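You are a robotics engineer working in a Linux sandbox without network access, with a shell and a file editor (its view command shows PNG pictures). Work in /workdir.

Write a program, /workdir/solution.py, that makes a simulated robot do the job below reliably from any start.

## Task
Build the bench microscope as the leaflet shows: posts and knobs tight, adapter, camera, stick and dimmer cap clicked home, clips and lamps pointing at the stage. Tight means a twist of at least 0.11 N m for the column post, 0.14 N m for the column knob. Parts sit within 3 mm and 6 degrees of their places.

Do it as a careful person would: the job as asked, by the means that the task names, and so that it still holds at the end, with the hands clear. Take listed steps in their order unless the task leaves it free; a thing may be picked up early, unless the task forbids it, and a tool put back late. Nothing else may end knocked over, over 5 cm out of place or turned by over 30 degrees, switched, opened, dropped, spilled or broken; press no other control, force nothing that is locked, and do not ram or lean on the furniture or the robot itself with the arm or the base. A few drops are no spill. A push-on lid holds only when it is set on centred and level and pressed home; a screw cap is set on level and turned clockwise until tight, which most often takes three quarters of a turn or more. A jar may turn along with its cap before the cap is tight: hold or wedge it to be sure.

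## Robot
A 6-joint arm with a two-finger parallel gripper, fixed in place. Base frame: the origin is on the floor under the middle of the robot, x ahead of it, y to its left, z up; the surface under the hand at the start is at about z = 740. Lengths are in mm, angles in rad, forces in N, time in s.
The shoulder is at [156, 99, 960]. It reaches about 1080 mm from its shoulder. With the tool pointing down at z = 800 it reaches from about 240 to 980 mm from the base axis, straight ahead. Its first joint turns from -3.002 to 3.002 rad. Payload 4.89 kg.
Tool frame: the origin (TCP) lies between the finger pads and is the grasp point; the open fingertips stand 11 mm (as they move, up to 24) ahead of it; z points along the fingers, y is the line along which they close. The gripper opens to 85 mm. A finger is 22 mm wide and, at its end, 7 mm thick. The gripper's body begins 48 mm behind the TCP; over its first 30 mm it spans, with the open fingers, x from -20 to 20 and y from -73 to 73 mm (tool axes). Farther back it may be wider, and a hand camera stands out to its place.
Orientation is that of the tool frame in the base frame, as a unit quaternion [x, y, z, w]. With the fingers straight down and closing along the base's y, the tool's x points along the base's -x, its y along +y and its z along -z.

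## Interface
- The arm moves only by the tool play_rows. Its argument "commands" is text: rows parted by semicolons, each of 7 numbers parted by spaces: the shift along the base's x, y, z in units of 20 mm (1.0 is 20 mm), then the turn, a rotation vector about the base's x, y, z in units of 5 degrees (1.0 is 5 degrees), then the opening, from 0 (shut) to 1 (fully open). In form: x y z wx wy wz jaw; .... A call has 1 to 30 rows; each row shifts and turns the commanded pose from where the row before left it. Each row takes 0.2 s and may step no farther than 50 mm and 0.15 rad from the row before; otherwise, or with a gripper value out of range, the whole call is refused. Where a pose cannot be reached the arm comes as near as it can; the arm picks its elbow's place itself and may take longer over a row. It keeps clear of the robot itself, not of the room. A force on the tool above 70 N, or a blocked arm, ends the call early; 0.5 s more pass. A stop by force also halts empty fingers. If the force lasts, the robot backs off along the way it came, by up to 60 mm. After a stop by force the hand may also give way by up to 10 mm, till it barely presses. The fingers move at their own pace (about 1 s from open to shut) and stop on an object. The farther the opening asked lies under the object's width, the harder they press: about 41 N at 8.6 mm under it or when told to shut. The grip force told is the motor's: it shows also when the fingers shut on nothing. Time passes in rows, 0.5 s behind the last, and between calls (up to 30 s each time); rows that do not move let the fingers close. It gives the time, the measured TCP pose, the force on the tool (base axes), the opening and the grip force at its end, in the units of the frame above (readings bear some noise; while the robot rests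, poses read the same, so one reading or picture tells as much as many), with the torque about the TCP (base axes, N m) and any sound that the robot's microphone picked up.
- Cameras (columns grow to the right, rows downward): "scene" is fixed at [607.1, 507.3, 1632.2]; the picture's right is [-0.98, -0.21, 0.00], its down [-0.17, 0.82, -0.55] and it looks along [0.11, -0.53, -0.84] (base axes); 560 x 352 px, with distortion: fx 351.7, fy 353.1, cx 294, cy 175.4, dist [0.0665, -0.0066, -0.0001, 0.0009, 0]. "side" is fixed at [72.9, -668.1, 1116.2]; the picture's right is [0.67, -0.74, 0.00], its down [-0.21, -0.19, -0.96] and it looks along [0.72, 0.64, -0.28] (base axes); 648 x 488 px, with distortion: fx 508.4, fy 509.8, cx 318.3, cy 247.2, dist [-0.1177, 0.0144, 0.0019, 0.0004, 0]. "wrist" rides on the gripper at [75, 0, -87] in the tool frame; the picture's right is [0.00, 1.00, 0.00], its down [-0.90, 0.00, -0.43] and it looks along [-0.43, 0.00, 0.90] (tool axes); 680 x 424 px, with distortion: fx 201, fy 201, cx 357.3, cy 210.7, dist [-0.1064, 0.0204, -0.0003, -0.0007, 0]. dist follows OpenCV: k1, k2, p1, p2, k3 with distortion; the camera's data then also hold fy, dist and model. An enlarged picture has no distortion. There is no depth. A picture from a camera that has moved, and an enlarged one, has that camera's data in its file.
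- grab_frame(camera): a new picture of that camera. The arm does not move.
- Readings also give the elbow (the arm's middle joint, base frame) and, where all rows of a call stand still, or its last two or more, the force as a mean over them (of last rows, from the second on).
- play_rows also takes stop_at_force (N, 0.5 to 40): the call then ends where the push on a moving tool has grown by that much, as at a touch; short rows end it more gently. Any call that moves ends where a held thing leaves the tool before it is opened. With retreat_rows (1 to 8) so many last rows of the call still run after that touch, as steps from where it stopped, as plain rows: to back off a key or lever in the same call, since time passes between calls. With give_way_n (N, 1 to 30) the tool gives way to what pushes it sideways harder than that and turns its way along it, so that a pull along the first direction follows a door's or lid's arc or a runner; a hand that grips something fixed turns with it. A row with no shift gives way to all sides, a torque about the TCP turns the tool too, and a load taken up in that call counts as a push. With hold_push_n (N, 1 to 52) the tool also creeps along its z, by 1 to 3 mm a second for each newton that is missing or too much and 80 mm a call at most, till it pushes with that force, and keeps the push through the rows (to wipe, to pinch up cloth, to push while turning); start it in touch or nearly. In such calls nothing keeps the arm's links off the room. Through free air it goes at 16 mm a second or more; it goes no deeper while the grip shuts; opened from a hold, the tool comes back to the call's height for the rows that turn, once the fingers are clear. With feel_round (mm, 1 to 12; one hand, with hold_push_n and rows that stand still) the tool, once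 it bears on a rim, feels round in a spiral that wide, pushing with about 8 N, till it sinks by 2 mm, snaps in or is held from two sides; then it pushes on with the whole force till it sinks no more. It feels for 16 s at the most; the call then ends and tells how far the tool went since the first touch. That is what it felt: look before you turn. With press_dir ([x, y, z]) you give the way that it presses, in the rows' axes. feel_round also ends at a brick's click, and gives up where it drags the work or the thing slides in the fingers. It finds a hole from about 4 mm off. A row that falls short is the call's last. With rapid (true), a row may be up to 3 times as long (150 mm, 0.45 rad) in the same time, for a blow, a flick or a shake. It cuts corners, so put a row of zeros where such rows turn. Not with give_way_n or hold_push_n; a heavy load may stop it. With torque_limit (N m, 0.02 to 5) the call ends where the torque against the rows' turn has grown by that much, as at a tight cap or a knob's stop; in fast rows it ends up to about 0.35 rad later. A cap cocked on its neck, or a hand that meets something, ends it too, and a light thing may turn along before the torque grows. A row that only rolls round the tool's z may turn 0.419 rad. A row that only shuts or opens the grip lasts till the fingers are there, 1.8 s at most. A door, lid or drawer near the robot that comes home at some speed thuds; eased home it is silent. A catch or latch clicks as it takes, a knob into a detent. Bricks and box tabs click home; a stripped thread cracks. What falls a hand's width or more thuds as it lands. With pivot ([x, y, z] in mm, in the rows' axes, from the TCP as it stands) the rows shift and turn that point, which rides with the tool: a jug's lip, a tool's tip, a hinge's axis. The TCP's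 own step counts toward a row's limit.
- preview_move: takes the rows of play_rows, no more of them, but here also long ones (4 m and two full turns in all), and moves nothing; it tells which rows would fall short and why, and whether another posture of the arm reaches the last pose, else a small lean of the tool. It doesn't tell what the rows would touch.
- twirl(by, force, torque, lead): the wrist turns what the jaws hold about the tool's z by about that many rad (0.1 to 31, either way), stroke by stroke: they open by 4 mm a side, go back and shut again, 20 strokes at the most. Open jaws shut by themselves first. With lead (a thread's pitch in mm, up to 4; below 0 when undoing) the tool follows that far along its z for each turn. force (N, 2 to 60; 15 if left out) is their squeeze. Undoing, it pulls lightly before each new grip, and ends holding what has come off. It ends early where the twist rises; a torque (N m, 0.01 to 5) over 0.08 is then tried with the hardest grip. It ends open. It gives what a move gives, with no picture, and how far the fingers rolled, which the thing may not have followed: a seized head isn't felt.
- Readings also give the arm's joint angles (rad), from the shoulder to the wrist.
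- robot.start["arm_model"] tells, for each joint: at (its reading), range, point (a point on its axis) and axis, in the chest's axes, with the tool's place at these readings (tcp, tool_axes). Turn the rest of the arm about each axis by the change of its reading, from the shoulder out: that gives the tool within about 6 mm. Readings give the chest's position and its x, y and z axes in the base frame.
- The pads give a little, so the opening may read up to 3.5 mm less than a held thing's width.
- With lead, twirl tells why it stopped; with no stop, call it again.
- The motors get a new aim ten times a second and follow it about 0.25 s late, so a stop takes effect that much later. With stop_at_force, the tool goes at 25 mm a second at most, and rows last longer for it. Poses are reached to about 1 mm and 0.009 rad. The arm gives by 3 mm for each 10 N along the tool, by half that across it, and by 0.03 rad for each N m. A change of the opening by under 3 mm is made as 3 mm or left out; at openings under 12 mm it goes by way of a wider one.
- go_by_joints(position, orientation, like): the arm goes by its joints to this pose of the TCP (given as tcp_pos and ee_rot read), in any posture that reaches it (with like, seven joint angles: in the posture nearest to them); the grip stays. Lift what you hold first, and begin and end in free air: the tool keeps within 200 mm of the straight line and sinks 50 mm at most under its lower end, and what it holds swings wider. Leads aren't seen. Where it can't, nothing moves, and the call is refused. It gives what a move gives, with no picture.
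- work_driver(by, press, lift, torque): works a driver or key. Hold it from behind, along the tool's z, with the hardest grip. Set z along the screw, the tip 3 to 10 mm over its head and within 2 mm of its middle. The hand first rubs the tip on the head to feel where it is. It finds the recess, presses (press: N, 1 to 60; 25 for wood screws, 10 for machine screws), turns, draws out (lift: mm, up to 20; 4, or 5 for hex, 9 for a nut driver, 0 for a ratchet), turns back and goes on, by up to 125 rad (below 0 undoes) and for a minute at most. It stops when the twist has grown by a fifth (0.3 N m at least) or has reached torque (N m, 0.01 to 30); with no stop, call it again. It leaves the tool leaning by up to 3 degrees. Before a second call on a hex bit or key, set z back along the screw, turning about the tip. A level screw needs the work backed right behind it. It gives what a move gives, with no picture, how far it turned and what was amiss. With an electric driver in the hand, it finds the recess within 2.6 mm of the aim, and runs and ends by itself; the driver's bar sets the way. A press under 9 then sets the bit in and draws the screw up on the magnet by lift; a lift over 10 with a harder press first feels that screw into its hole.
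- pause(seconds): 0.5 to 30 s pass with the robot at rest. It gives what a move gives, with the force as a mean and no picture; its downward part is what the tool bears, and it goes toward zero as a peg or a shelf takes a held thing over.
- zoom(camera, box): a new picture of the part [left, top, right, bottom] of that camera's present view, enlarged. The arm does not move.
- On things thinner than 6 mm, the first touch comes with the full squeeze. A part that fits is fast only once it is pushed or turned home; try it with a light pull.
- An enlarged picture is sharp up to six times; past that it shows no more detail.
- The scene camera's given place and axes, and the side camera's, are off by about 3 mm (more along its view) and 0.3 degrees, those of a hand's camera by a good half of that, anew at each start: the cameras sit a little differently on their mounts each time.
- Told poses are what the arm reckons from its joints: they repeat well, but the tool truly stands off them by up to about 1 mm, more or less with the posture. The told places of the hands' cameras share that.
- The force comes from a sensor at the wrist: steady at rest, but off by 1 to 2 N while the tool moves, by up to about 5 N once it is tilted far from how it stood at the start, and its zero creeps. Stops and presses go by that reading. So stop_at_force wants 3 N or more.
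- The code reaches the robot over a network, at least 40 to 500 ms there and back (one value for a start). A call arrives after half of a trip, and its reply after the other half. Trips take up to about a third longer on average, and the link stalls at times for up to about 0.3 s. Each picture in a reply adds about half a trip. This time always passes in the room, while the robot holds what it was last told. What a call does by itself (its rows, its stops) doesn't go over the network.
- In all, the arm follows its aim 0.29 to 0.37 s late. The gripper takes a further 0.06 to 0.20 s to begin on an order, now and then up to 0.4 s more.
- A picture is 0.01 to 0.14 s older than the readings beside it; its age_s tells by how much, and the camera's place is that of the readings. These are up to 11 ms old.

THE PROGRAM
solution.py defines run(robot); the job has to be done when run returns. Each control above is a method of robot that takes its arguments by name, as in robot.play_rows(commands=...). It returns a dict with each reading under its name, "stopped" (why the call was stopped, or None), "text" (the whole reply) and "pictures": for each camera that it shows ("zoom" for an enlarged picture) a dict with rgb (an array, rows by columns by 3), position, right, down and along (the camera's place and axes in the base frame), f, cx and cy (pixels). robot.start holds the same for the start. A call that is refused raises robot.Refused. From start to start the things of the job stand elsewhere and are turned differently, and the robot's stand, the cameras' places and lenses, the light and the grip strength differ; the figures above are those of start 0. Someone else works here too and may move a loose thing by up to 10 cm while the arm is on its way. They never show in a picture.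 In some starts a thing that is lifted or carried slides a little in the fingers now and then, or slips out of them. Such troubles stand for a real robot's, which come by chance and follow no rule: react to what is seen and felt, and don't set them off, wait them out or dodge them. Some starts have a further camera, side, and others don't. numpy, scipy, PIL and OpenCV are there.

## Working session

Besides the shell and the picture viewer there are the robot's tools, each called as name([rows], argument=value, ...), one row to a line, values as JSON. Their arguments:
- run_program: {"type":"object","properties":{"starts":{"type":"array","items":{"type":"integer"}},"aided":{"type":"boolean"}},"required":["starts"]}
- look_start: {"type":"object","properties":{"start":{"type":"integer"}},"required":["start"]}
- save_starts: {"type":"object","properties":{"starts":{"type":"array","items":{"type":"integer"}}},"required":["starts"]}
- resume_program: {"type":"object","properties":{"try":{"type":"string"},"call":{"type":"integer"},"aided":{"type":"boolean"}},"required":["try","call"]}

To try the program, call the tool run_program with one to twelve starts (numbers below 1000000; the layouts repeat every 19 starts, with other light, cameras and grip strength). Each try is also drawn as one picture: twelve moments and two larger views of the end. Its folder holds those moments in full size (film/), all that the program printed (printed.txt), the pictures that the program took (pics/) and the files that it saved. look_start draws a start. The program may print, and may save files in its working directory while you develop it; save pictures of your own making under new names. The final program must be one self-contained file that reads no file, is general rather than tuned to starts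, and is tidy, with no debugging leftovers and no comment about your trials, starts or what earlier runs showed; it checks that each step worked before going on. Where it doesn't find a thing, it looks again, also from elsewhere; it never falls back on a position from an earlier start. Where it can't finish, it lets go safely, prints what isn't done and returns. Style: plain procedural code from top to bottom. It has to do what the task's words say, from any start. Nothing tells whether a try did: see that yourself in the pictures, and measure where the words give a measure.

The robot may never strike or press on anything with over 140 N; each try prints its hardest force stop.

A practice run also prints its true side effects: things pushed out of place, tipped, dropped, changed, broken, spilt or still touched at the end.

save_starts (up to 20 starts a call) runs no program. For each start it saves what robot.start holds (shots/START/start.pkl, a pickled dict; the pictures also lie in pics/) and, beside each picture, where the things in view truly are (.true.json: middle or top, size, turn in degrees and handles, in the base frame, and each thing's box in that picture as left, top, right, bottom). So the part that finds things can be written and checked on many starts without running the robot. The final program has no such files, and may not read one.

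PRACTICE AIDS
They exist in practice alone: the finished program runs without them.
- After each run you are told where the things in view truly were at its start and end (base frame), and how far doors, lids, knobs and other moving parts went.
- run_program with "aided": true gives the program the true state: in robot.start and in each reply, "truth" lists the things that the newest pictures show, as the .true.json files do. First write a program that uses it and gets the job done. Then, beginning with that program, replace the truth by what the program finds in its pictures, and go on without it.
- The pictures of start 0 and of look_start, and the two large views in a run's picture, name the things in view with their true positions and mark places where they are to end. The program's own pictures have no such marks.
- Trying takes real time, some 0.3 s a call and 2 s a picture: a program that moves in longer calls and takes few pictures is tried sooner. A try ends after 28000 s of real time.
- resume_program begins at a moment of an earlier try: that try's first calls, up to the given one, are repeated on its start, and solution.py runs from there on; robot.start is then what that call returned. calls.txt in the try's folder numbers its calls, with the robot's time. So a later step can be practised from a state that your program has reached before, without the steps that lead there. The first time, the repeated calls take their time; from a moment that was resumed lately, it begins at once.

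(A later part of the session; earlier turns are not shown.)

```bash
cd /workdir/dev; cat 10_head.py 20_solids.py 30_parts.py
```

```text
"""Builds the bench microscope of the leaflet.

Every part is described as a set of convex solids. The same description serves to find the
part in the wrist camera's pictures and to plan grasps that touch nothing else.
Lengths are in mm, forces in N. Poses are 4x4 matrices in the robot's base frame.
"""
import functools
import math
from types import SimpleNamespace as Record

import cv2
import numpy as np
from scipy import ndimage
from scipy.spatial import ConvexHull, cKDTree
from scipy.spatial.transform import Rotation

X, Y, Z = np.eye(3)
DOWN = np.diag([-1.0, 1.0, -1.0])


# ---------------------------------------------------------------- geometry

def vec(*values):
    return np.array(values, float)


def unit(v):
    return v / np.maximum(np.linalg.norm(v, axis=-1, keepdims=True), 1e-12)


def turn(axis, degrees):
    return Rotation.from_rotvec(np.multiply.outer(np.radians(degrees), axis)).as_matrix()


def pose(place=(0, 0, 0), rotation=np.eye(3)):
    place, rotation = np.asarray(place, float), np.asarray(rotation, float)
    result = np.zeros(np.broadcast_shapes(place.shape[:-1], rotation.shape[:-2]) + (4, 4))
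    result[..., :3, :3], result[..., :3, 3], result[..., 3, 3] = rotation, place, 1
    return result


def inverse(T):
    back = np.swapaxes(T[..., :3, :3], -1, -2)
    return pose(-(back @ T[..., :3, 3:])[..., 0], back)


def apply(T, points):
    if np.ndim(points) == 1:
        return T[..., :3, :3] @ points + T[..., :3, 3]
    return points @ np.swapaxes(T[..., :3, :3], -1, -2) + T[..., None, :3, 3]


def shifted(T, offset):
    return pose(T[..., :3, 3] + offset, T[..., :3, :3])


def angle_between(a, b):
    return np.degrees(np.arccos(np.clip(np.sum(unit(a) * unit(b), -1), -1, 1)))


def rotation_onto(a, b):
    """The smallest rotation that takes direction a to direction b."""
    axis = np.cross(a, b)
    if np.linalg.norm(axis) < 1e-9:
        axis = np.cross(a, X if abs(unit(a)[0]) < 0.9 else Y)
    return turn(unit(axis), angle_between(a, b))


def heading(v):
    return np.degrees(np.arctan2(v[..., 1], v[..., 0]))


def wrapped(degrees, period=360):
    return (degrees + period / 2) % period - period / 2


def directions(count):
    """Directions spread evenly over the sphere."""
    k = np.arange(count) + 0.5
    z = 1 - 2 * k / count
    around = k * math.pi * (3 - math.sqrt(5))
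    return np.stack([np.sqrt(1 - z * z) * np.cos(around), np.sqrt(1 - z * z) * np.sin(around), z], 1)


# ---------------------------------------------------------------- solids

def solid(stuff, corners):
    """A convex body of one colour."""
    hull = ConvexHull(corners)
    planes = hull.equations[np.unique(hull.equations.round(5), axis=0, return_index=True)[1]]
    return Record(stuff=stuff, hull=hull, planes=planes, corners=corners[hull.vertices], **bounds(corners))


def bounds(corners):
    middle = (corners.min(0) + corners.max(0)) / 2
    return dict(middle=middle, radius=np.linalg.norm(corners - middle, axis=1).max())


def lathe(stuff, profile, at=(0, 0, 0), lean=np.eye(3), sides=36):
    """A body of revolution; the profile lists (diameter, height)."""
    a = np.arange(sides) * 2 * math.pi / sides
    rings = [np.stack([d / 2 * np.cos(a), d / 2 * np.sin(a), np.full(sides, z)], 1) for d, z in profile]
    return solid(stuff, np.vstack(rings) @ lean.T + at)


def rod(stuff, diameter, low, high, at=(0, 0, 0)):
    return lathe(stuff, [(diameter, low), (diameter, high)], at)


def disc(stuff, diameter, at, lean=np.eye(3)):
    """A hole or mark on a face, seen as a flat patch."""
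    return lathe(stuff, [(diameter, -0.12), (diameter, 0.12)], at, lean)


def block(stuff, xs, ys, zs, rounding=0.0):
    """A box, its upright edges rounded."""
    arc = np.radians(np.linspace(0, 90, 5))
    plan = [(x + sx * rounding * (math.cos(t) - 1), y + sy * rounding * (math.sin(t) - 1))
            for x, sx in zip(sorted(xs), (-1, 1)) for y, sy in zip(sorted(ys), (-1, 1)) for t in arc]
    return solid(stuff, np.unique([(x, y, z) for x, y in plan for z in zs], axis=0).astype(float))


def depth_outside(solids, points):
    """For each point roughly its distance from the solids, negative inside."""
    depth = np.full(points.shape[:-1], np.inf)
    for s in solids:
        depth = np.minimum(depth, (points @ s.planes[:, :3].T + s.planes[:, 3]).max(-1))
    return depth


def hidden(solids, points, eye, margin=-0.05):
    """Which points the solids, grown by the margin, hide from the eye."""
    result = np.zeros(len(points), bool)
    rays = eye - points
    way = unit(rays)
    for s in solids:
        to_middle = s.middle - points
        near = np.sum(to_middle ** 2, 1) - np.sum(to_middle * way, 1) ** 2 < (s.radius + abs(margin)) ** 2
        near &= ~result
        if near.any():
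            gap = points[near] @ s.planes[:, :3].T + s.planes[:, 3] - margin
            speed = rays[near] @ s.planes[:, :3].T
            t = -gap / np.where(np.abs(speed) < 1e-9, 1e-9, speed)
            enter = np.where(speed <= -1e-9, t, 0).max(1)
            leave = np.where(speed > -1e-9, t, 1).min(1)
            result[near] = np.maximum(enter, 0) < np.minimum(leave, 1)
    return result


def edge_samples(body, spacing, random):
    """Rows of: a point on an edge, the edge's direction and the normals of its two faces."""
    hull = body.hull
    face, k = np.nonzero(hull.neighbors > np.arange(len(hull.neighbors))[:, None])
    left, right = hull.equations[face, :3], hull.equations[hull.neighbors[face, k], :3]
    a, b = hull.points[hull.simplices[face, (k + 1) % 3]], hull.points[hull.simplices[face, (k + 2) % 3]]
    counts = (np.linalg.norm(b - a, axis=1) / spacing + random.random(len(a))).astype(int)
    counts[np.sum(left * right, 1) > 0.99999] = 0
    t = np.concatenate([(np.arange(n) + 0.5) / max(n, 1) for n in counts])[:, None]
    rows = np.repeat(np.hstack([a, b - a, left, right]), counts, 0)
    return np.hstack([rows[:, :3] + t * rows[:, 3:6], unit(rows[:, 3:6]), rows[:, 6:]])


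def skin_samples(body, spacing, random):
    """Rows of: a point on the surface, its normal and the index of its colour."""
    triangles = body.hull.points[body.hull.simplices]
    areas = np.linalg.norm(np.cross(triangles[:, 1] - triangles[:, 0], triangles[:, 2] - triangles[:, 0]), axis=1) / 2
    faces = random.choice(len(areas), int(areas.sum() / spacing ** 2) + 2, p=areas / areas.sum())
    points = np.einsum('nk,nkc->nc', random.dirichlet(np.ones(3), len(faces)), triangles[faces])
    return np.column_stack([points, body.hull.equations[faces, :3], np.full(len(faces), STUFFS.index(body.stuff))])


def shape(solids):
    """Samples the edges and the skin of a set of solids."""
    corners = np.vstack([s.corners for s in solids])
    spacing = math.sqrt(bounds(corners)['radius']) / 6
    random = np.random.default_rng(0)
    edges, skin = [], []
    for body in solids:
        others = [s for s in solids if s is not body]
        alike = [s for s in others if s.stuff == body.stuff]
        rows = edge_samples(body, spacing, random)
        point, left, right = rows[:, :3], rows[:, 6:9], rows[:, 9:]
        seam = np.minimum(depth_outside(alike, point + 0.3 * left - 0.15 * right),
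                          depth_outside(alike, point + 0.3 * right - 0.15 * left)) < 0
        edges.append(rows[(depth_outside(others, point) > -0.05) & ~seam])
        rows = skin_samples(body, 2.2 * spacing, random)
        skin.append(rows[depth_outside(others, rows[:, :3]) > 0.01])
    edges, skin = np.vstack(edges), np.vstack(skin)
    return Record(solids=solids, edges=edges, skin=skin, crease=np.sum(edges[:, 6:9] * edges[:, 9:], 1) < 0.5,
                  corners=corners[ConvexHull(corners).vertices], **bounds(corners))


def spread(index, count):
    return index[np.linspace(0, len(index) - 1, count).astype(int)] if len(index) else index


def outline(kind, eye, limit):
    """The edge samples that show from the eye, which is given in the part's frame."""
    rays = eye - kind.edges[:, :3]
    left, right = np.sum(rays * kind.edges[:, 6:9], 1) > 0, np.sum(rays * kind.edges[:, 9:], 1) > 0
    return unhidden(kind, kind.edges[(left != right) | (kind.crease & left)], eye, limit)


def facing(kind, eye, limit):
    """The skin samples that show from the eye."""
    return unhidden(kind, kind.skin[np.sum(unit(eye - kind.skin[:, :3]) * kind.skin[:, 3:6], 1) > 0.4], eye, limit)


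def unhidden(kind, samples, eye, limit):
    samples = spread(samples, min(len(samples), 2 * limit))
    samples = samples[~hidden(kind.solids, samples[:, :3], eye)]
    return spread(samples, min(len(samples), limit))


# ---------------------------------------------------------------- the parts

# Colours as multiples of the mat's colour: a pixel may be any of a stuff's tints, lit within its range.
COLOURS = {
    'mat': ([(1, 1, 1)], 0.5, 1.3),
    'table': ([(1.17, 1, 0.83)], 0.7, 1.8),
    'black': ([(1.08, 1, 1.08)], 0.05, 0.75),
    'metal': ([(1.08, 1, 1.08), (1.15, 1, 0.88), (1, 1, 1)], 0.5, 2.6),
    'grey': ([(1.05, 1, 1.08)], 0.6, 1.6),
    'cream': ([(1.08, 1, 0.95)], 0.9, 2.2),
    'orange': ([(1.6, 1, 0.5)], 0.5, 1.6),
    'red': ([(2.8, 1, 0.9)], 0.2, 1.0),
    'green': ([(0.5, 1, 0.65)], 0.6, 1.9),
    'gold': ([(1.35, 1, 0.4)], 0.5, 2.0),
    'blue': ([(0.5, 1, 2.0)], 0.3, 1.4),
    'sky': ([(0.6, 1, 1.5)], 0.8, 1.7),
    'screen': ([(1.08, 1, 1.08), (0.7, 1, 1.5)], 0.1, 0.9),
    'any': ([], 0, 0),
}
STUFFS = list(COLOURS)

MAT_X, MAT_Y, MAT_DEPTH, TABLE_DEPTH = (-140, 170), (-350, 350), 18, 26
BASE_X, BASE_Y = (-95, 95), (-90, 90)
STAGE, SHAFT = vec(-18, 0, 0), vec(-72.2, -62.8, 0)
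STUDS = [vec(69, side * 30.4, 0) for side in (-1, 1)]
CLIP_HOLES = [vec(-18, side * 52.5, 0) for side in (-1, 1)]
LAMP_HOLES = [vec(30.3, side * 74.6, 0) for side in (-1, 1)]
ARM_RING, ARM_SLOT = vec(-87, 0, 0), vec(-25, 60, 20)


def barrel(diameter, low, high):
    """Where a round part can be pinched, from any side."""
    return Record(width=diameter, axes=turn(Z, np.arange(0, 360, 15)) @ Y,
                  touch=np.outer(np.arange(low + 0.5, high), Z))


def flats(axis, width, corner, *sides):
    """Where a part can be pinched along one axis: on a line or a rectangle halfway between its faces."""
    touch = np.array([corner], float)
    for side in map(np.array, sides):
        count = math.ceil(np.linalg.norm(side) / len(sides))
        touch = (touch[:, None] + np.outer((np.arange(count) + 0.5) / count, side)).reshape(-1, 3)
    return Record(width=width, axes=np.array([axis, -axis]), touch=touch)


def kind_of(solids, key, period=360, grips=(), weight=None, rests=()):
    """A kind of thing, upright along its z.

    key is the index of its most telling solid and period the turn about z after which it looks
    the same (0 if it is round). weight is its centre of mass; rests are the directions, besides
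    its -z, that may point down when it lies about.
    """
    kind = shape(solids)
    kind.key, kind.period, kind.grips = solids[key], period, grips
    kind.weight = kind.middle if weight is None else vec(*weight)
    kind.rests = unit(np.array([-Z, *rests], float))
    kind.sights, kind.grasps = {}, None
    return kind


def base_plate():
    solids = [block('cream', BASE_X, BASE_Y, (-12, 0)), lathe('metal', [(6, 0), (6, 9), (4, 10)], SHAFT)]
    solids += [lathe('metal', [(6, 0), (6, 10.5), (3, 12)], at) for at in STUDS]
    solids += [disc('black', 6.8, at) for at in CLIP_HOLES] + [disc('black', 13, at) for at in LAMP_HOLES]
    for end, way in ((-64.6, 1), (28.6, -1)):
        solids.append(block('black', (end, end + 3.5 * way), (-34.5, 34.5), (0, 3)))
        solids += [block('black', (end, end + 22 * way), (31 * side, 34.5 * side), (0, 3)) for side in (-1, 1)]
    return kind_of(solids, 0)


def lens_arm():
    solids = [block('cream', (-63.5, -16), (-16, 16), (0, 20)), block('cream', (-17, 17), (-46, 46), (0, 20)),
              rod('cream', 58, 0, 20, ARM_RING), block('cream', (-32, -16), (15, 75), (0, 20)),
              block('black', (-31.8, -18.2), (44.2, 75.8), (20, 34)), disc('any', 45, ARM_RING + 20 * Z)]
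    solids += [disc('any', 17.2, (0, side * 30.4, 20)) for side in (-1, 1)]
    return kind_of(solids, 0, 360, [flats(Y, 32, (-58, 0, 0), 24 * X, 20 * Z), flats(X, 34, (0, -46, 0), 28 * Y, 20 * Z)],
                   (-29, 9, 10))


def side_lamp():
    lean = turn(Y, 110)
    solids = [lathe('black', [(10, -11.5), (16, -7.5), (16, 17)], 62 * Z, lean), rod('metal', 8, 28, 62),
              lathe('metal', [(18, 11), (18, 27.4), (8, 29.5)]), lathe('metal', [(10, 0), (12, 2), (12, 11)]),
              disc('any', 13, 62 * Z + 17 * lean[:, 2], lean)]
    grips = [flats(Y, 16, 62 * Z - 7.5 * lean[:, 2], 24 * lean[:, 2]), barrel(18, 11, 27), barrel(8, 31, 52)]
    return kind_of(solids, 0, 360, grips, (1, 0, 34), [Y, -Y])


def stage_clip():
    solids = [lathe('black', [(13, 19.2), (13, 30), (11, 31)]), block('metal', (-4, 35.5), (-4, 4), (18.4, 19.2)),
              rod('metal', 10, 10, 18.4), lathe('metal', [(4, 0), (6, 1), (6, 10)])]
    rests = [(0.07, 1, 0), (0.07, -1, 0), (0.48, 0, -0.88), (0.37, 0, 0.93), Z, (-1, 0, -0.18),
             (0.06, 0.9, 0.4), (0.06, -0.9, 0.4), (0.2, 0.9, -0.35), (0.2, -0.9, -0.35)]
    return kind_of(solids, 0, 360, [barrel(13, 19.2, 30)], (3, 0, 19), rests)


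def small_monitor():
    solids = [block('cream', (-5.7, 6), (-40, 40), (22, 78), 1), block('screen', (-6, -5), (-39.3, 39.3), (22.7, 77.3)),
              block('black', (-4, 4), (-13, 13), (0, 22))]
    solids += [disc('metal', 5, (-6, y, 27.7), turn(Y, 90)) for y in (-17, -5.7, 5.7, 17)]
    return kind_of(solids, 1, 360, [flats(X, 12, (0, -40, 22), 80 * Y, 56 * Z)], (0, 0, 48), [X, -X])


def rack(length, width, height, pitch, bore):
    return kind_of([block('grey', (-width / 2, width / 2), (-length / 2, length / 2), (0, height))]
                   + [disc('black', bore, (0, side * pitch / 2, height)) for side in (-1, 1)], 1, 180)


def catalogue():
    kinds = {
        'base': base_plate(),
        'lens arm': lens_arm(),
        'stage plate': kind_of([block('sky', (-42, 42), (-30, 30), (0, 8), 3)], 0, 180,
                               [flats(Y, 60, (-39, 0, 0), 78 * X, 8 * Z)]),
        'camera': kind_of([block('red', (-25, 25), (-25, 25), (9, 36), 3.5), rod('black', 34, 0, 9),
                           block('any', (-4.85, 4.85), (-8.6, 8.6), (36, 42.5))], 0, 180,
                          [flats(Y, 50, (-21, 0, 9), 42 * X, 27 * Z), flats(X, 50, (0, -21, 9), 42 * Y, 27 * Z)],
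                          rests=[X, Y, (0.3, 0, 0.95), (0, 0.37, 0.93)]),
        'monitor': small_monitor(),
        'ring light': kind_of([rod('black', 58, 20, 32), rod('black', 44, 0, 20), rod('gold', 58.2, 23.7, 28.7),
                               disc('black', 33, 32 * Z), disc('black', 33, 0 * Z)], 0, 0,
                              [barrel(58, 20, 32), barrel(44, 0, 20)], (0, 0, 20), [Z, X, (0.94, 0, -0.33)]),
        'zoom lens': kind_of([lathe('black', [(42, 45), (42, 75.5), (39, 77)]), lathe('black', [(28, 0), (32, 2), (32, 45)]),
                              lathe('black', [(23, 77), (23, 83), (21, 84)]), disc('any', 17, 84 * Z)], 0, 0,
                             [barrel(42, 45, 75), barrel(32, 2, 45)], (0, 0, 45), [(0.99, 0, -0.12), Z]),
        'spacer tube': kind_of([rod('black', 26, 0, 74), disc('any', 17, 74 * Z), disc('any', 17, 0 * Z)], 0, 0,
                               [barrel(26, 0, 74)], rests=[X]),
        'adapter': kind_of([rod('gold', 34, 0, 15), lathe('gold', [(23, 15), (23, 21), (21, 22)]),
                            disc('any', 17, 22 * Z), disc('gold', 23.6, 0 * Z)], 0, 0,
                           [barrel(34, 0, 15), barrel(23, 15, 21)], rests=[Z, X]),
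        'dimmer cap': kind_of([lathe('orange', [(21.6, 0), (21.6, 15), (19.6, 16)]), disc('any', 6.6, 0 * Z)], 0, 0,
                              [barrel(22, 0, 15)], rests=[Z, X]),
        'column knob': kind_of([lathe('blue', [(27.6, 12), (27.6, 22.3), (24.6, 23.8)]), rod('blue', 20, 0, 12),
                                disc('any', 7, 0 * Z)], 0, 0, [barrel(28, 12, 22), barrel(20, 0, 12)], (0, 0, 14),
                               [Z, (0.95, 0, -0.31), X]),
        'stick': kind_of([block('green', (-4, 4), (-8.5, 8.5), (10, 36), 1.5), block('metal', (-2.25, 2.25), (-6, 6), (0, 10))],
                         0, 180, [flats(X, 8, (0, -7, 10), 14 * Y, 26 * Z), flats(Y, 17, (-3, 0, 10), 6 * X, 26 * Z)],
                         rests=[X, Y]),
        'lamp rack': rack(100, 28, 14, 60, 13),
        'clip rack': rack(80, 30, 14, 45, 7),
        'side lamp': side_lamp(),
        'column post': kind_of([lathe('metal', [(16, 0), (16, 91.5), (13, 93)]), lathe('metal', [(6, 93), (6, 103.5), (3, 105)])],
                               0, 0, [barrel(16, 0, 91)], (0, 0, 47), [X]),
        'stage clip': stage_clip(),
    }
    for name, kind in kinds.items():
        kind.name = name
    return kinds


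@functools.lru_cache(64)
def gripper(width):
    """The hand at an opening, in the tool's frame: pads, fingers, links, body and camera."""
    inner, tip = width / 2, fingertip(width)
    solids = []
    for side in (-1, 1):
        pad = [(x, side * y, z) for x, z in ((11, tip - 37.5), (11, tip - 3), (8, tip)) for y in (inner, inner + 7.3)]
        back = [(8, side * y, z) for y, z in ((inner + 7, tip - 38), (inner + 14, tip - 38), (inner + 14, tip - 11),
                                              (inner + 10, tip - 6.5), (inner + 7, tip - 6.5))]
        link = [(x, side * y, z) for x, y, z in ((14, inner + 1, tip - 42), (12, inner + 15, tip - 37), (9, inner + 32, tip - 49),
                                                 (17, 55 + 0.22 * width, -70), (19.5, 45, -92), (19.5, 7, -75))]
        solids += [solid('black', np.array(part + [(-x, y, z) for x, y, z in part])) for part in (pad, back, link)]
    palm = [(sx * x, sy * y, z) for x, y, z in ((12, 18, -47), (19, 38, -72), (20, 42, -100)) for sx in (-1, 1) for sy in (-1, 1)]
    return solids + [solid('black', np.array(palm, float)), lathe('black', [(80, -96), (90, -200)], sides=8),
                     block('black', (-56, -30), (-16, 16), (-124, -83)), block('black', (37, 96), (-16, 16), (-127, -83))]


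def fingertip(width):
    """How far the fingertips stand ahead of the tool's origin."""
    return math.sqrt(57.5 ** 2 - (width / 2 - 5.7) ** 2) - 33
```

```bash
cd /workdir/dev; cat 35_vision.py 36_search.py 40_arm.py
```

```text
# ---------------------------------------------------------------- matching parts to pictures

SIDES = directions(140)
EDGE_SAMPLES, SKIN_SAMPLES = 40, 16
LOOSE = vec(10, 10, 10, 20, 20, 20)


def camera_pose(picture):
    u, _, vt = np.linalg.svd(np.stack([picture['right'], picture['down'], picture['along']], 1))
    return pose(picture['position'], u @ vt)


def view_of(job, picture):
    told = camera_pose(picture)
    return Record(told=told, pose=told @ job.mount_error, f=picture['f'], centre=vec(picture['cx'], picture['cy']),
                  image=cv2.GaussianBlur(picture['rgb'], (0, 0), 0.8), size=vec(*picture['rgb'].shape[1::-1]),
                  hand=Record(kind=Record(solids=gripper(round(job.width))[:7]), pose=job.tool), edges=None)


def project(view, points):
    """Pixel coordinates, and pixels per mm, of points in the base frame."""
    seen = apply(inverse(view.pose), points)
    scale = view.f / np.maximum(seen[..., 2], 5)
    return seen[..., :2] * scale[..., None] + view.centre, scale


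def in_picture(view, pixels, border=0):
    return np.all((pixels > border) & (pixels < view.size - 2 - border), -1)


def colour_table(mat):
    """How well each of 32 x 32 x 32 colours fits each stuff, given the colour of the mat."""
    cube = np.stack(np.meshgrid(*[np.arange(4, 256, 8, dtype=np.float32)] * 3, indexing='ij'), -1).reshape(-1, 3)
    table = np.zeros((len(STUFFS), len(cube)), np.float32)
    for row, (tints, dim, bright) in zip(table, COLOURS.values()):
        for tint in tints:
            tolerance = 0.045 + 0.12 * math.log(max(tint) / min(tint))
            for light in np.geomspace(dim, bright, 16):
                expected = np.minimum(mat * tint * light, 252)
                ratio = np.log((cube + 25) / (expected + 25).astype(np.float32))
                level = ratio.mean(1)
                misfit = np.sum((ratio - level[:, None]) ** 2, 1) / tolerance ** 2 + (level / 0.12) ** 2
                np.maximum(row, np.exp(-0.5 * misfit), out=row)
    table[STUFFS.index('any')] = 0.5
    return np.minimum(1.3 * table, 1)


def prepare(view, things):
    """Makes a view's half-size maps: colours, distances to edges of each direction, and what is covered."""
    if view.edges is None:
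        soft = np.log(view.image.astype(np.float32) + 25) * 1000
        dx, dy = cv2.Sobel(soft, cv2.CV_32F, 1, 0), cv2.Sobel(soft, cv2.CV_32F, 0, 1)
        rows, cols = np.nonzero(cv2.Canny(dx.astype(np.int16), dy.astype(np.int16), 110, 180, L2gradient=True))
        dx, dy = dx[rows, cols], dy[rows, cols]
        along = np.arctan2(dx, -dy)[np.arange(len(rows)), np.argmax(dx * dx + dy * dy, 1)] * 8 / math.pi
        small = (view.image[::2, ::2] >> 3).astype(np.uint16)
        view.colours = small[..., 0] << 10 | small[..., 1] << 5 | small[..., 2]
        view.edges = np.empty((8, *view.colours.shape), np.uint8)
        for k in range(8):
            blank = np.ones(view.colours.shape, np.uint8)
            alike = np.abs(wrapped(along - k, 8)) < 1
            blank[rows[alike] // 2, cols[alike] // 2] = 0
            view.edges[k] = np.minimum(4 * cv2.distanceTransform(blank, cv2.DIST_L2, 3), 255)
    view.covered = np.zeros(view.colours.shape, np.uint8)
    for thing in [view.hand, *things]:
        for body in thing.kind.solids:
            pixels = project(view, apply(thing.pose, body.corners))[0].clip(-9000, 9000)
            cv2.fillConvexPoly(view.covered, cv2.convexHull(np.round(pixels / 2).astype(np.int32)), 1)
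    view.covered[[0, -1]] = view.covered[:, [0, -1]] = 1


def cells(view, pixels):
    """Flat indices into the half-size maps; what lies outside lands on their covered rim."""
    rows, cols = view.colours.shape
    return (pixels[..., 1] / 2).clip(0, rows - 1).astype(int) * cols + (pixels[..., 0] / 2).clip(0, cols - 1).astype(int)


def sight(kind, side):
    """Edge points, points a step along those edges and skin points, as seen from one side; and the skin's stuffs."""
    if side not in kind.sights:
        eye = kind.middle + 250 * SIDES[side]
        edges = spread(outline(kind, eye, EDGE_SAMPLES), EDGE_SAMPLES)
        skin = spread(facing(kind, eye, SKIN_SAMPLES), SKIN_SAMPLES)
        points = np.vstack([edges[:, :3], edges[:, :3] + edges[:, 3:6], skin[:, :3]])
        kind.sights[side] = points.astype(np.float32), skin[:, 6].astype(int)
    return kind.sights[side]


def rate(job, kind, poses, views, slack):
    """How well the part fits the prepared views at each pose, from 0 to 1; slack is the misfit allowed."""
    total, weights = np.zeros(len(poses)), np.full(len(poses), 0.4)
    middles = apply(poses, kind.middle)
    for view in views:
        pixels, scale = project(view, middles)
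        inside = np.flatnonzero(in_picture(view, pixels, -0.5 * kind.radius * scale[:, None]))
        for index in np.array_split(inside, len(inside) // 2000 + 1) if len(inside) else []:
            towards = np.einsum('ki,kij->kj', view.pose[:3, 3] - middles[index], poses[index, :3, :3])
            sides, which = np.unique(np.argmax(towards @ SIDES.T, 1), return_inverse=True)
            points, stuffs = (np.array(column)[which] for column in zip(*[sight(kind, side) for side in sides]))
            seen = apply((inverse(view.pose) @ poses[index]).astype(np.float32), points)
            pixels = seen[..., :2] * (view.f / np.maximum(seen[..., 2:], 5)) + view.centre.astype(np.float32)
            edge, ahead, skin = np.split(pixels, [EDGE_SAMPLES, 2 * EDGE_SAMPLES], 1)
            way = np.round(np.arctan2(*(ahead - edge).T[::-1]).T * (8 / math.pi)).astype(int) % 8
            edge, skin = cells(view, edge), cells(view, skin)
            misfit = view.edges.reshape(8, -1)[way, edge] / (2 * slack * scale[index, None] + 2).astype(np.float32)
            free_edge, free_skin = view.covered.ravel()[edge] == 0, view.covered.ravel()[skin] == 0
            edge_fit = np.where(free_edge, np.exp(-0.5 * misfit ** 2), 0.3).mean(1)
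            skin_fit = np.where(free_skin, job.colours[stuffs, view.colours.ravel()[skin]], 0.6).mean(1)
            total[index] += free_edge.mean(1) * edge_fit * (0.25 + 0.75 * skin_fit)
            weights[index] += free_edge.mean(1)
    return total / weights


def climb(job, kind, poses, views, steps, freedom=np.ones(6), axes=np.eye(3)):
    """Improves each pose by random trials of shrinking size; returns the poses, best first, and their ratings."""
    for step in steps:
        moves = job.random.normal(size=(len(poses), 36, 6)) * freedom * step * job.random.uniform(0.3, 1, (36, 1))
        moves[:, 0] = 0
        turns = Rotation.from_rotvec(moves[..., 3:].reshape(-1, 3) @ axes.T * (1.5 / kind.radius)).as_matrix()
        trials = nudged(poses[:, None], moves[..., :3] @ axes.T, turns.reshape(len(poses), 36, 3, 3), kind.middle)
        ratings = rate(job, kind, trials.reshape(-1, 4, 4), views, step).reshape(len(poses), 36)
        poses, ratings = trials[np.arange(len(poses)), ratings.argmax(1)], ratings.max(1)
    order = np.argsort(-ratings)
    return poses[order], ratings[order]


def nudged(poses, shift, rotation, about):
    """The poses shifted, and turned about a point of the part."""
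    turned = rotation @ poses[..., :3, :3]
    return pose(apply(poses, about) + shift - turned @ about, turned)


def nearest_edges(view, pixels, normals, reach):
    """Offsets, along the normals, to the best edges within reach (pixels), and how clear those are."""
    step = max(0.5, reach / 10)
    offsets = np.arange(-math.ceil(reach / step) - 2, math.ceil(reach / step) + 3) * step
    lines = pixels[:, None] + offsets[:, None] * normals[:, None]
    profile = sum(cv2.remap(view.image, (lines + side * normals[:, None, ::-1] * (1, -1)).astype(np.float32), None,
                            cv2.INTER_LINEAR).astype(np.float32) for side in (-1.5, 0, 1.5)) / 3
    slope = np.linalg.norm(profile[:, 2:] - profile[:, :-2], axis=2) / (profile.mean((1, 2))[:, None] + 30)
    before, here, after = slope[:, :-2], slope[:, 1:-1], slope[:, 2:]
    clear = np.where((here >= before) & (here > after), here ** 2 / (here ** 2 + (0.1 * step) ** 2), 0)
    best = np.arange(len(pixels)), np.argmax(clear * np.exp(-(offsets[2:-2] / reach) ** 2), 1)
    between = 0.5 * (before - after)[best] / np.minimum((before - 2 * here + after)[best], -1e-9)
    return offsets[2:-2][best[1]] + step * between.clip(-1, 1), clear[best]


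def in_sight(view, points, others):
    """Which points show in the view, with neither the hand nor other things before them."""
    shows = in_picture(view, project(view, points)[0], 4)
    for other in [view.hand, *others]:
        back = inverse(other.pose)
        shows[shows] = ~hidden(other.kind.solids, apply(back, points[shows]), apply(back, view.pose[:3, 3]),
                               0.8 if other is view.hand else -0.4)
    return shows


def refine(job, kind, start, views, others, reaches=(3, 2, 1.2, 0.8, 0.6), doubt=LOOSE, axes=np.eye(3), calibrate=False):
    """Fits the part's edges to those in the views, by least squares.

    doubt tells how far (mm, degrees) the pose may differ from the start along the axes. Each view may
    shift a little, as the arm's readings do. With calibrate the camera's seat on the hand is fitted too.
    """
    place, state = start, np.zeros(12 + 3 * len(views))
    prior = np.diag(np.r_[doubt[:3], np.radians(doubt[3:]), vec(4, 4, 6, 0.01, 0.01, 0.01) * (1 if calibrate else 1e-4),
                          np.full(3 * len(views), 0.35)] ** -2)
    prior[:3, :3], prior[3:6, 3:6] = axes @ prior[:3, :3] @ axes.T, axes @ prior[3:6, 3:6] @ axes.T
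    others = [other for other in others if may_hide(other, kind, start, views)]
    for number, reach in enumerate(reaches):
        if number % 2 == 0:
            samples = [outline(kind, apply(inverse(place), view.pose[:3, 3]), 130) for view in views]
            shown = [in_sight(view, apply(place, rows[:, :3]), others) for view, rows in zip(views, samples)]
        rows = []
        for k, view in enumerate(views):
            if shown[k].sum() > 5:
                slopes, misses, clear, sigma = edge_equations(view, kind, place, samples[k][shown[k]], reach,
                                                              state[6:12], state[12 + 3 * k:15 + 3 * k])
                block_row = np.zeros((len(misses), len(state)))
                block_row[:, :12], block_row[:, 12 + 3 * k:15 + 3 * k] = slopes, -slopes[:, :3]
                rows.append((block_row, misses, clear, sigma))
        if not rows:
            return Record(kind=kind, pose=start, edges=0.0, colour=0.0, quality=0.0, shown=0.0)
        slopes, misses, clear, sigma = (np.concatenate(column) for column in zip(*rows))
        change = np.zeros(len(state))
        for _ in range(4):
            weight = 0.15 * clear / sigma ** 2 / (1 + ((misses - slopes @ change) / (0.3 * reach + sigma)) ** 2) ** 2
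            change = np.linalg.solve(slopes.T @ (slopes * weight[:, None]) + prior, slopes.T @ (weight * misses) - prior @ state)
        state += change
        place = nudged(place, change[:3], Rotation.from_rotvec(change[3:6]).as_matrix(), kind.middle)
    if calibrate:
        job.mount_error = job.mount_error @ pose(state[6:9], Rotation.from_rotvec(state[9:12]).as_matrix())
    edges = np.mean(clear * np.exp(-0.5 * ((misses - slopes @ change) / (1.3 * sigma)) ** 2))
    colour = colour_fit(job, kind, place, views, others)
    return Record(kind=kind, pose=place, edges=edges, colour=colour, quality=edges * (0.25 + 0.75 * colour),
                  shown=sum(s.mean() for s in shown if len(s)))


def edge_equations(view, kind, place, samples, reach, mount_change, shift):
    """For edge samples: how their images move with part and camera, and how far off the edges are (mm)."""
    camera = shifted(view.pose @ pose(mount_change[:3], Rotation.from_rotvec(mount_change[3:]).as_matrix()), shift)
    points = apply(place, samples[:, :3])
    seen = apply(inverse(camera), points)
    way = samples[:, 3:6] @ place[:3, :3].T @ camera[:3, :3]
    flat, scale = seen[:, :2] / seen[:, 2:], view.f / seen[:, 2]
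    normals = unit(way[:, :2] - flat * way[:, 2:])[:, ::-1] * (1, -1)
    offsets, clear = nearest_edges(view, flat * view.f + view.centre, normals, max(2, reach * scale.mean()))
    across = np.column_stack([normals, -np.sum(normals * flat, 1)])
    outward = across @ camera[:3, :3].T
    slopes = np.hstack([outward, np.cross(points - apply(place, kind.middle), outward), -across, -np.cross(seen, across)])
    return slopes, offsets / scale, clear, 0.15 + 0.4 / scale


def may_hide(other, kind, place, views):
    """Whether another thing lies near enough to a line of sight on the part to hide some of it."""
    target, between = apply(place, kind.middle), apply(other.pose, other.kind.middle)
    ways = unit(np.array([view.pose[:3, 3] for view in views]) - target)
    nearest = target + np.maximum(ways @ (between - target), 0)[:, None] * ways
    return np.linalg.norm(nearest - between, axis=1).min() < kind.radius + other.kind.radius


def colour_fit(job, kind, place, views, others):
    fits = [np.zeros(1)]
    for view in views:
        skin = facing(kind, apply(inverse(place), view.pose[:3, 3]), 40)
        skin = skin[in_sight(view, apply(place, skin[:, :3]), others) & (skin[:, 6] != STUFFS.index('any'))]
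        cols, rows = np.round(project(view, apply(place, skin[:, :3]))[0]).astype(int).T
        fits.append(job.colours[skin[:, 6].astype(int), (view.image[rows, cols] >> 3) @ np.array([1024, 32, 1])])
    return np.concatenate(fits).mean()


# ---------------------------------------------------------------- searching for parts

def within(points, xs, ys, margin=0):
    return ((points[..., 0] > xs[0] - margin) & (points[..., 0] < xs[1] + margin)
            & (points[..., 1] > ys[0] - margin) & (points[..., 1] < ys[1] + margin))


def ground(job, points):
    """The height of base plate, mat or table under each point."""
    local = (points[..., :2] - job.base[:2, 3]) @ job.base[:2, :2]
    depth = np.where(within(local, MAT_X, MAT_Y), MAT_DEPTH, TABLE_DEPTH)
    return job.base[2, 3] - np.where(within(local, BASE_X, BASE_Y), 0, depth)


def grid(middle, half_x, half_y, spacing):
    xs, ys = np.meshgrid(np.arange(-half_x, half_x + 0.1, spacing), np.arange(-half_y, half_y + 0.1, spacing), indexing='ij')
    return np.stack([xs.ravel(), ys.ravel(), np.zeros(xs.size)], 1) + middle


def resting(kind, down, step=15):
    """The rotations of a part that lies with the given direction down."""
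    period = kind.period if abs(down[2]) > 0.999 else 360
    return turn(Z, np.arange(0, max(period, 1), step)) @ rotation_onto(down, -Z)


def shows_stuff(job, stuff, points, views):
    """How well the colour at each point, over the prepared views that see it, fits a stuff."""
    total, count = np.zeros(len(points)), np.full(len(points), 0.3)
    for view in views:
        index = cells(view, project(view, points)[0])
        free = view.covered.ravel()[index] == 0
        total += free * job.colours[STUFFS.index(stuff), view.colours.ravel()[index]]
        count += free
    return total / count


def distinct(kind, poses, apart, limit):
    """The first poses that differ from one another by some mm."""
    marks = kind.middle + kind.radius * np.array([Z, -Z, X] if kind.period == 360 else [Z, -Z])
    marks, kept = apply(poses, marks), []
    left = np.arange(len(poses))
    while len(left) and len(kept) < limit:
        kept.append(left[0])
        left = left[np.linalg.norm(marks[left] - marks[left[0]], axis=2).max(1) > apart]
    return poses[kept]


def search(job, kind, middle, half_x, half_y, views, others, rests):
    """Fits of a kind of part within a patch of the bench, best first."""
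    for view in views:
        prepare(view, [other for other in others if other.kind.name != 'base' or kind.key.stuff in ('cream', 'metal')])
    spacing = np.clip(kind.radius / 12, 2.5, 6)
    keys, starts = grid(middle, half_x, half_y, spacing), []
    for down in rests:
        rotations = resting(kind, down)
        keys[:, 2] = ground(job, keys) + np.max((kind.corners - kind.key.middle) @ down)
        fit = shows_stuff(job, kind.key.stuff, keys, views)
        seeds = np.argsort(-fit)[:min(np.sum(fit > 0.5), (60000 if kind.key.stuff == 'metal' else 6000) // len(rotations))]
        poses = pose(keys[seeds, None] - rotations @ kind.key.middle, rotations).reshape(-1, 4, 4)
        best = np.argsort(-rate(job, kind, poses, views, 1.2 * spacing))[:600]
        starts.extend(distinct(kind, poses[best], 0.6 * kind.radius, 8))
    if not starts:
        return []
    poses, ratings = climb(job, kind, np.array(starts), views, (3, 2.5))
    poses, ratings = climb(job, kind, poses[:16], views, (2, 1.5, 1))
    fits = [refine(job, kind, place, views, others) for place in distinct(kind, poses[ratings > 0.6 * ratings[0]], 4, 6)]
    return sorted((fit for fit in fits if plausible(job, fit, others)), key=lambda fit: -fit.quality)


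def plausible(job, fit, others):
    """Whether a fit was seen well enough, stands on something and is not inside anything else."""
    corners = apply(fit.pose, fit.kind.corners)
    height = np.min(corners[:, 2] - ground(job, corners))
    return fit.shown > 0.9 and -9 < height < 25 and not any(overlap(fit, other) for other in others)


def overlap(a, b):
    if np.linalg.norm(apply(a.pose, a.kind.middle) - apply(b.pose, b.kind.middle)) > a.kind.radius + b.kind.radius:
        return False
    depth = depth_outside(b.kind.solids, apply(inverse(b.pose) @ a.pose, a.kind.skin[::5, :3]))
    return np.mean(depth < 0.5) > 0.3


# ---------------------------------------------------------------- the arm

def read_arm(start):
    """Link lengths and joint ranges of the six-joint arm."""
    model = start['arm_model']
    points = np.array(model['point'])[[0, 1, 3, 4, 5, 6]] + start['chest position']
    tcp = np.array(model['tcp']) + start['chest position']
    across, along = np.array(model['axis'][1]), np.array(model['axis'][6])
    flat = np.eye(3) - np.outer(across, across)
    forward = -np.array(model['axis'][5])
    return Record(origin=vec(*points[0, :2], points[1, 2]), side=(points[4] - points[0]) @ across,
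                  upper=np.linalg.norm(flat @ (points[2] - points[1])),
                  fore=np.linalg.norm(flat @ (points[3] - points[2])),
                  wrist=(points[5] - points[4]) @ forward, hand=(tcp - points[4]) @ along,
                  ranges=np.array(model['range'])[[0, 1, 3, 4, 5, 6]])


def joints_for(arm, tools):
    """Joint angles for tool poses, elbow up, and whether they are comfortably within reach."""
    centre = tools[..., :3, 3] - arm.hand * tools[..., :3, 2] - arm.origin
    spread = np.maximum(np.linalg.norm(centre[..., :2], axis=-1), arm.side + 1)
    pan = np.arctan2(centre[..., 1], centre[..., 0]) - np.arcsin(arm.side / spread)
    rest = turn(Z, -np.degrees(pan)) @ tools[..., :3, :3] @ DOWN
    pitch = np.arctan2(rest[..., 0, 2], rest[..., 2, 2])
    swing = np.arcsin(np.clip(rest[..., 1, 2], -1, 1))
    roll = -np.arctan2(rest[..., 1, 0], rest[..., 1, 1])
    out = np.sqrt(spread ** 2 - arm.side ** 2) - arm.wrist * np.cos(pitch)
    up = centre[..., 2] + arm.wrist * np.sin(pitch)
    elbow = np.arccos(np.clip((out ** 2 + up ** 2 - arm.upper ** 2 - arm.fore ** 2) / (2 * arm.upper * arm.fore), -1, 1))
    lift = np.arctan2(out, up) - np.arctan2(arm.fore * np.sin(elbow), arm.upper + arm.fore * np.cos(elbow))
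    joints = np.stack([pan, lift, elbow, lift + elbow - pitch, swing + math.pi / 2, roll], -1)
    within = np.all((joints > arm.ranges[:, 0] + 0.12) & (joints < arm.ranges[:, 1] - 0.12), -1)
    return joints, within & (elbow > 0.3) & (np.abs(swing) < 1.15) & (np.abs(pitch) < 1.3)


def arm_points(arm, joints):
    """Elbow, both wrist joints, the wrist's centre and the tool's pose."""
    pan, lift, elbow, bend, swing, roll = np.degrees(np.moveaxis(joints, -1, 0))
    plane = turn(Z, pan)
    wrist = plane @ turn(Y, lift + elbow - bend)
    rotation = wrist @ turn(X, 90 - swing) @ DOWN @ turn(Z, roll)
    a = arm.origin + arm.upper * (plane @ turn(Y, lift))[..., 2]
    b = a + arm.fore * (plane @ turn(Y, lift + elbow))[..., 2]
    c = b + arm.side * plane[..., 1]
    d = c + arm.wrist * wrist[..., 0]
    return a, b, c, d, pose(d + arm.hand * rotation[..., 2], rotation)
```

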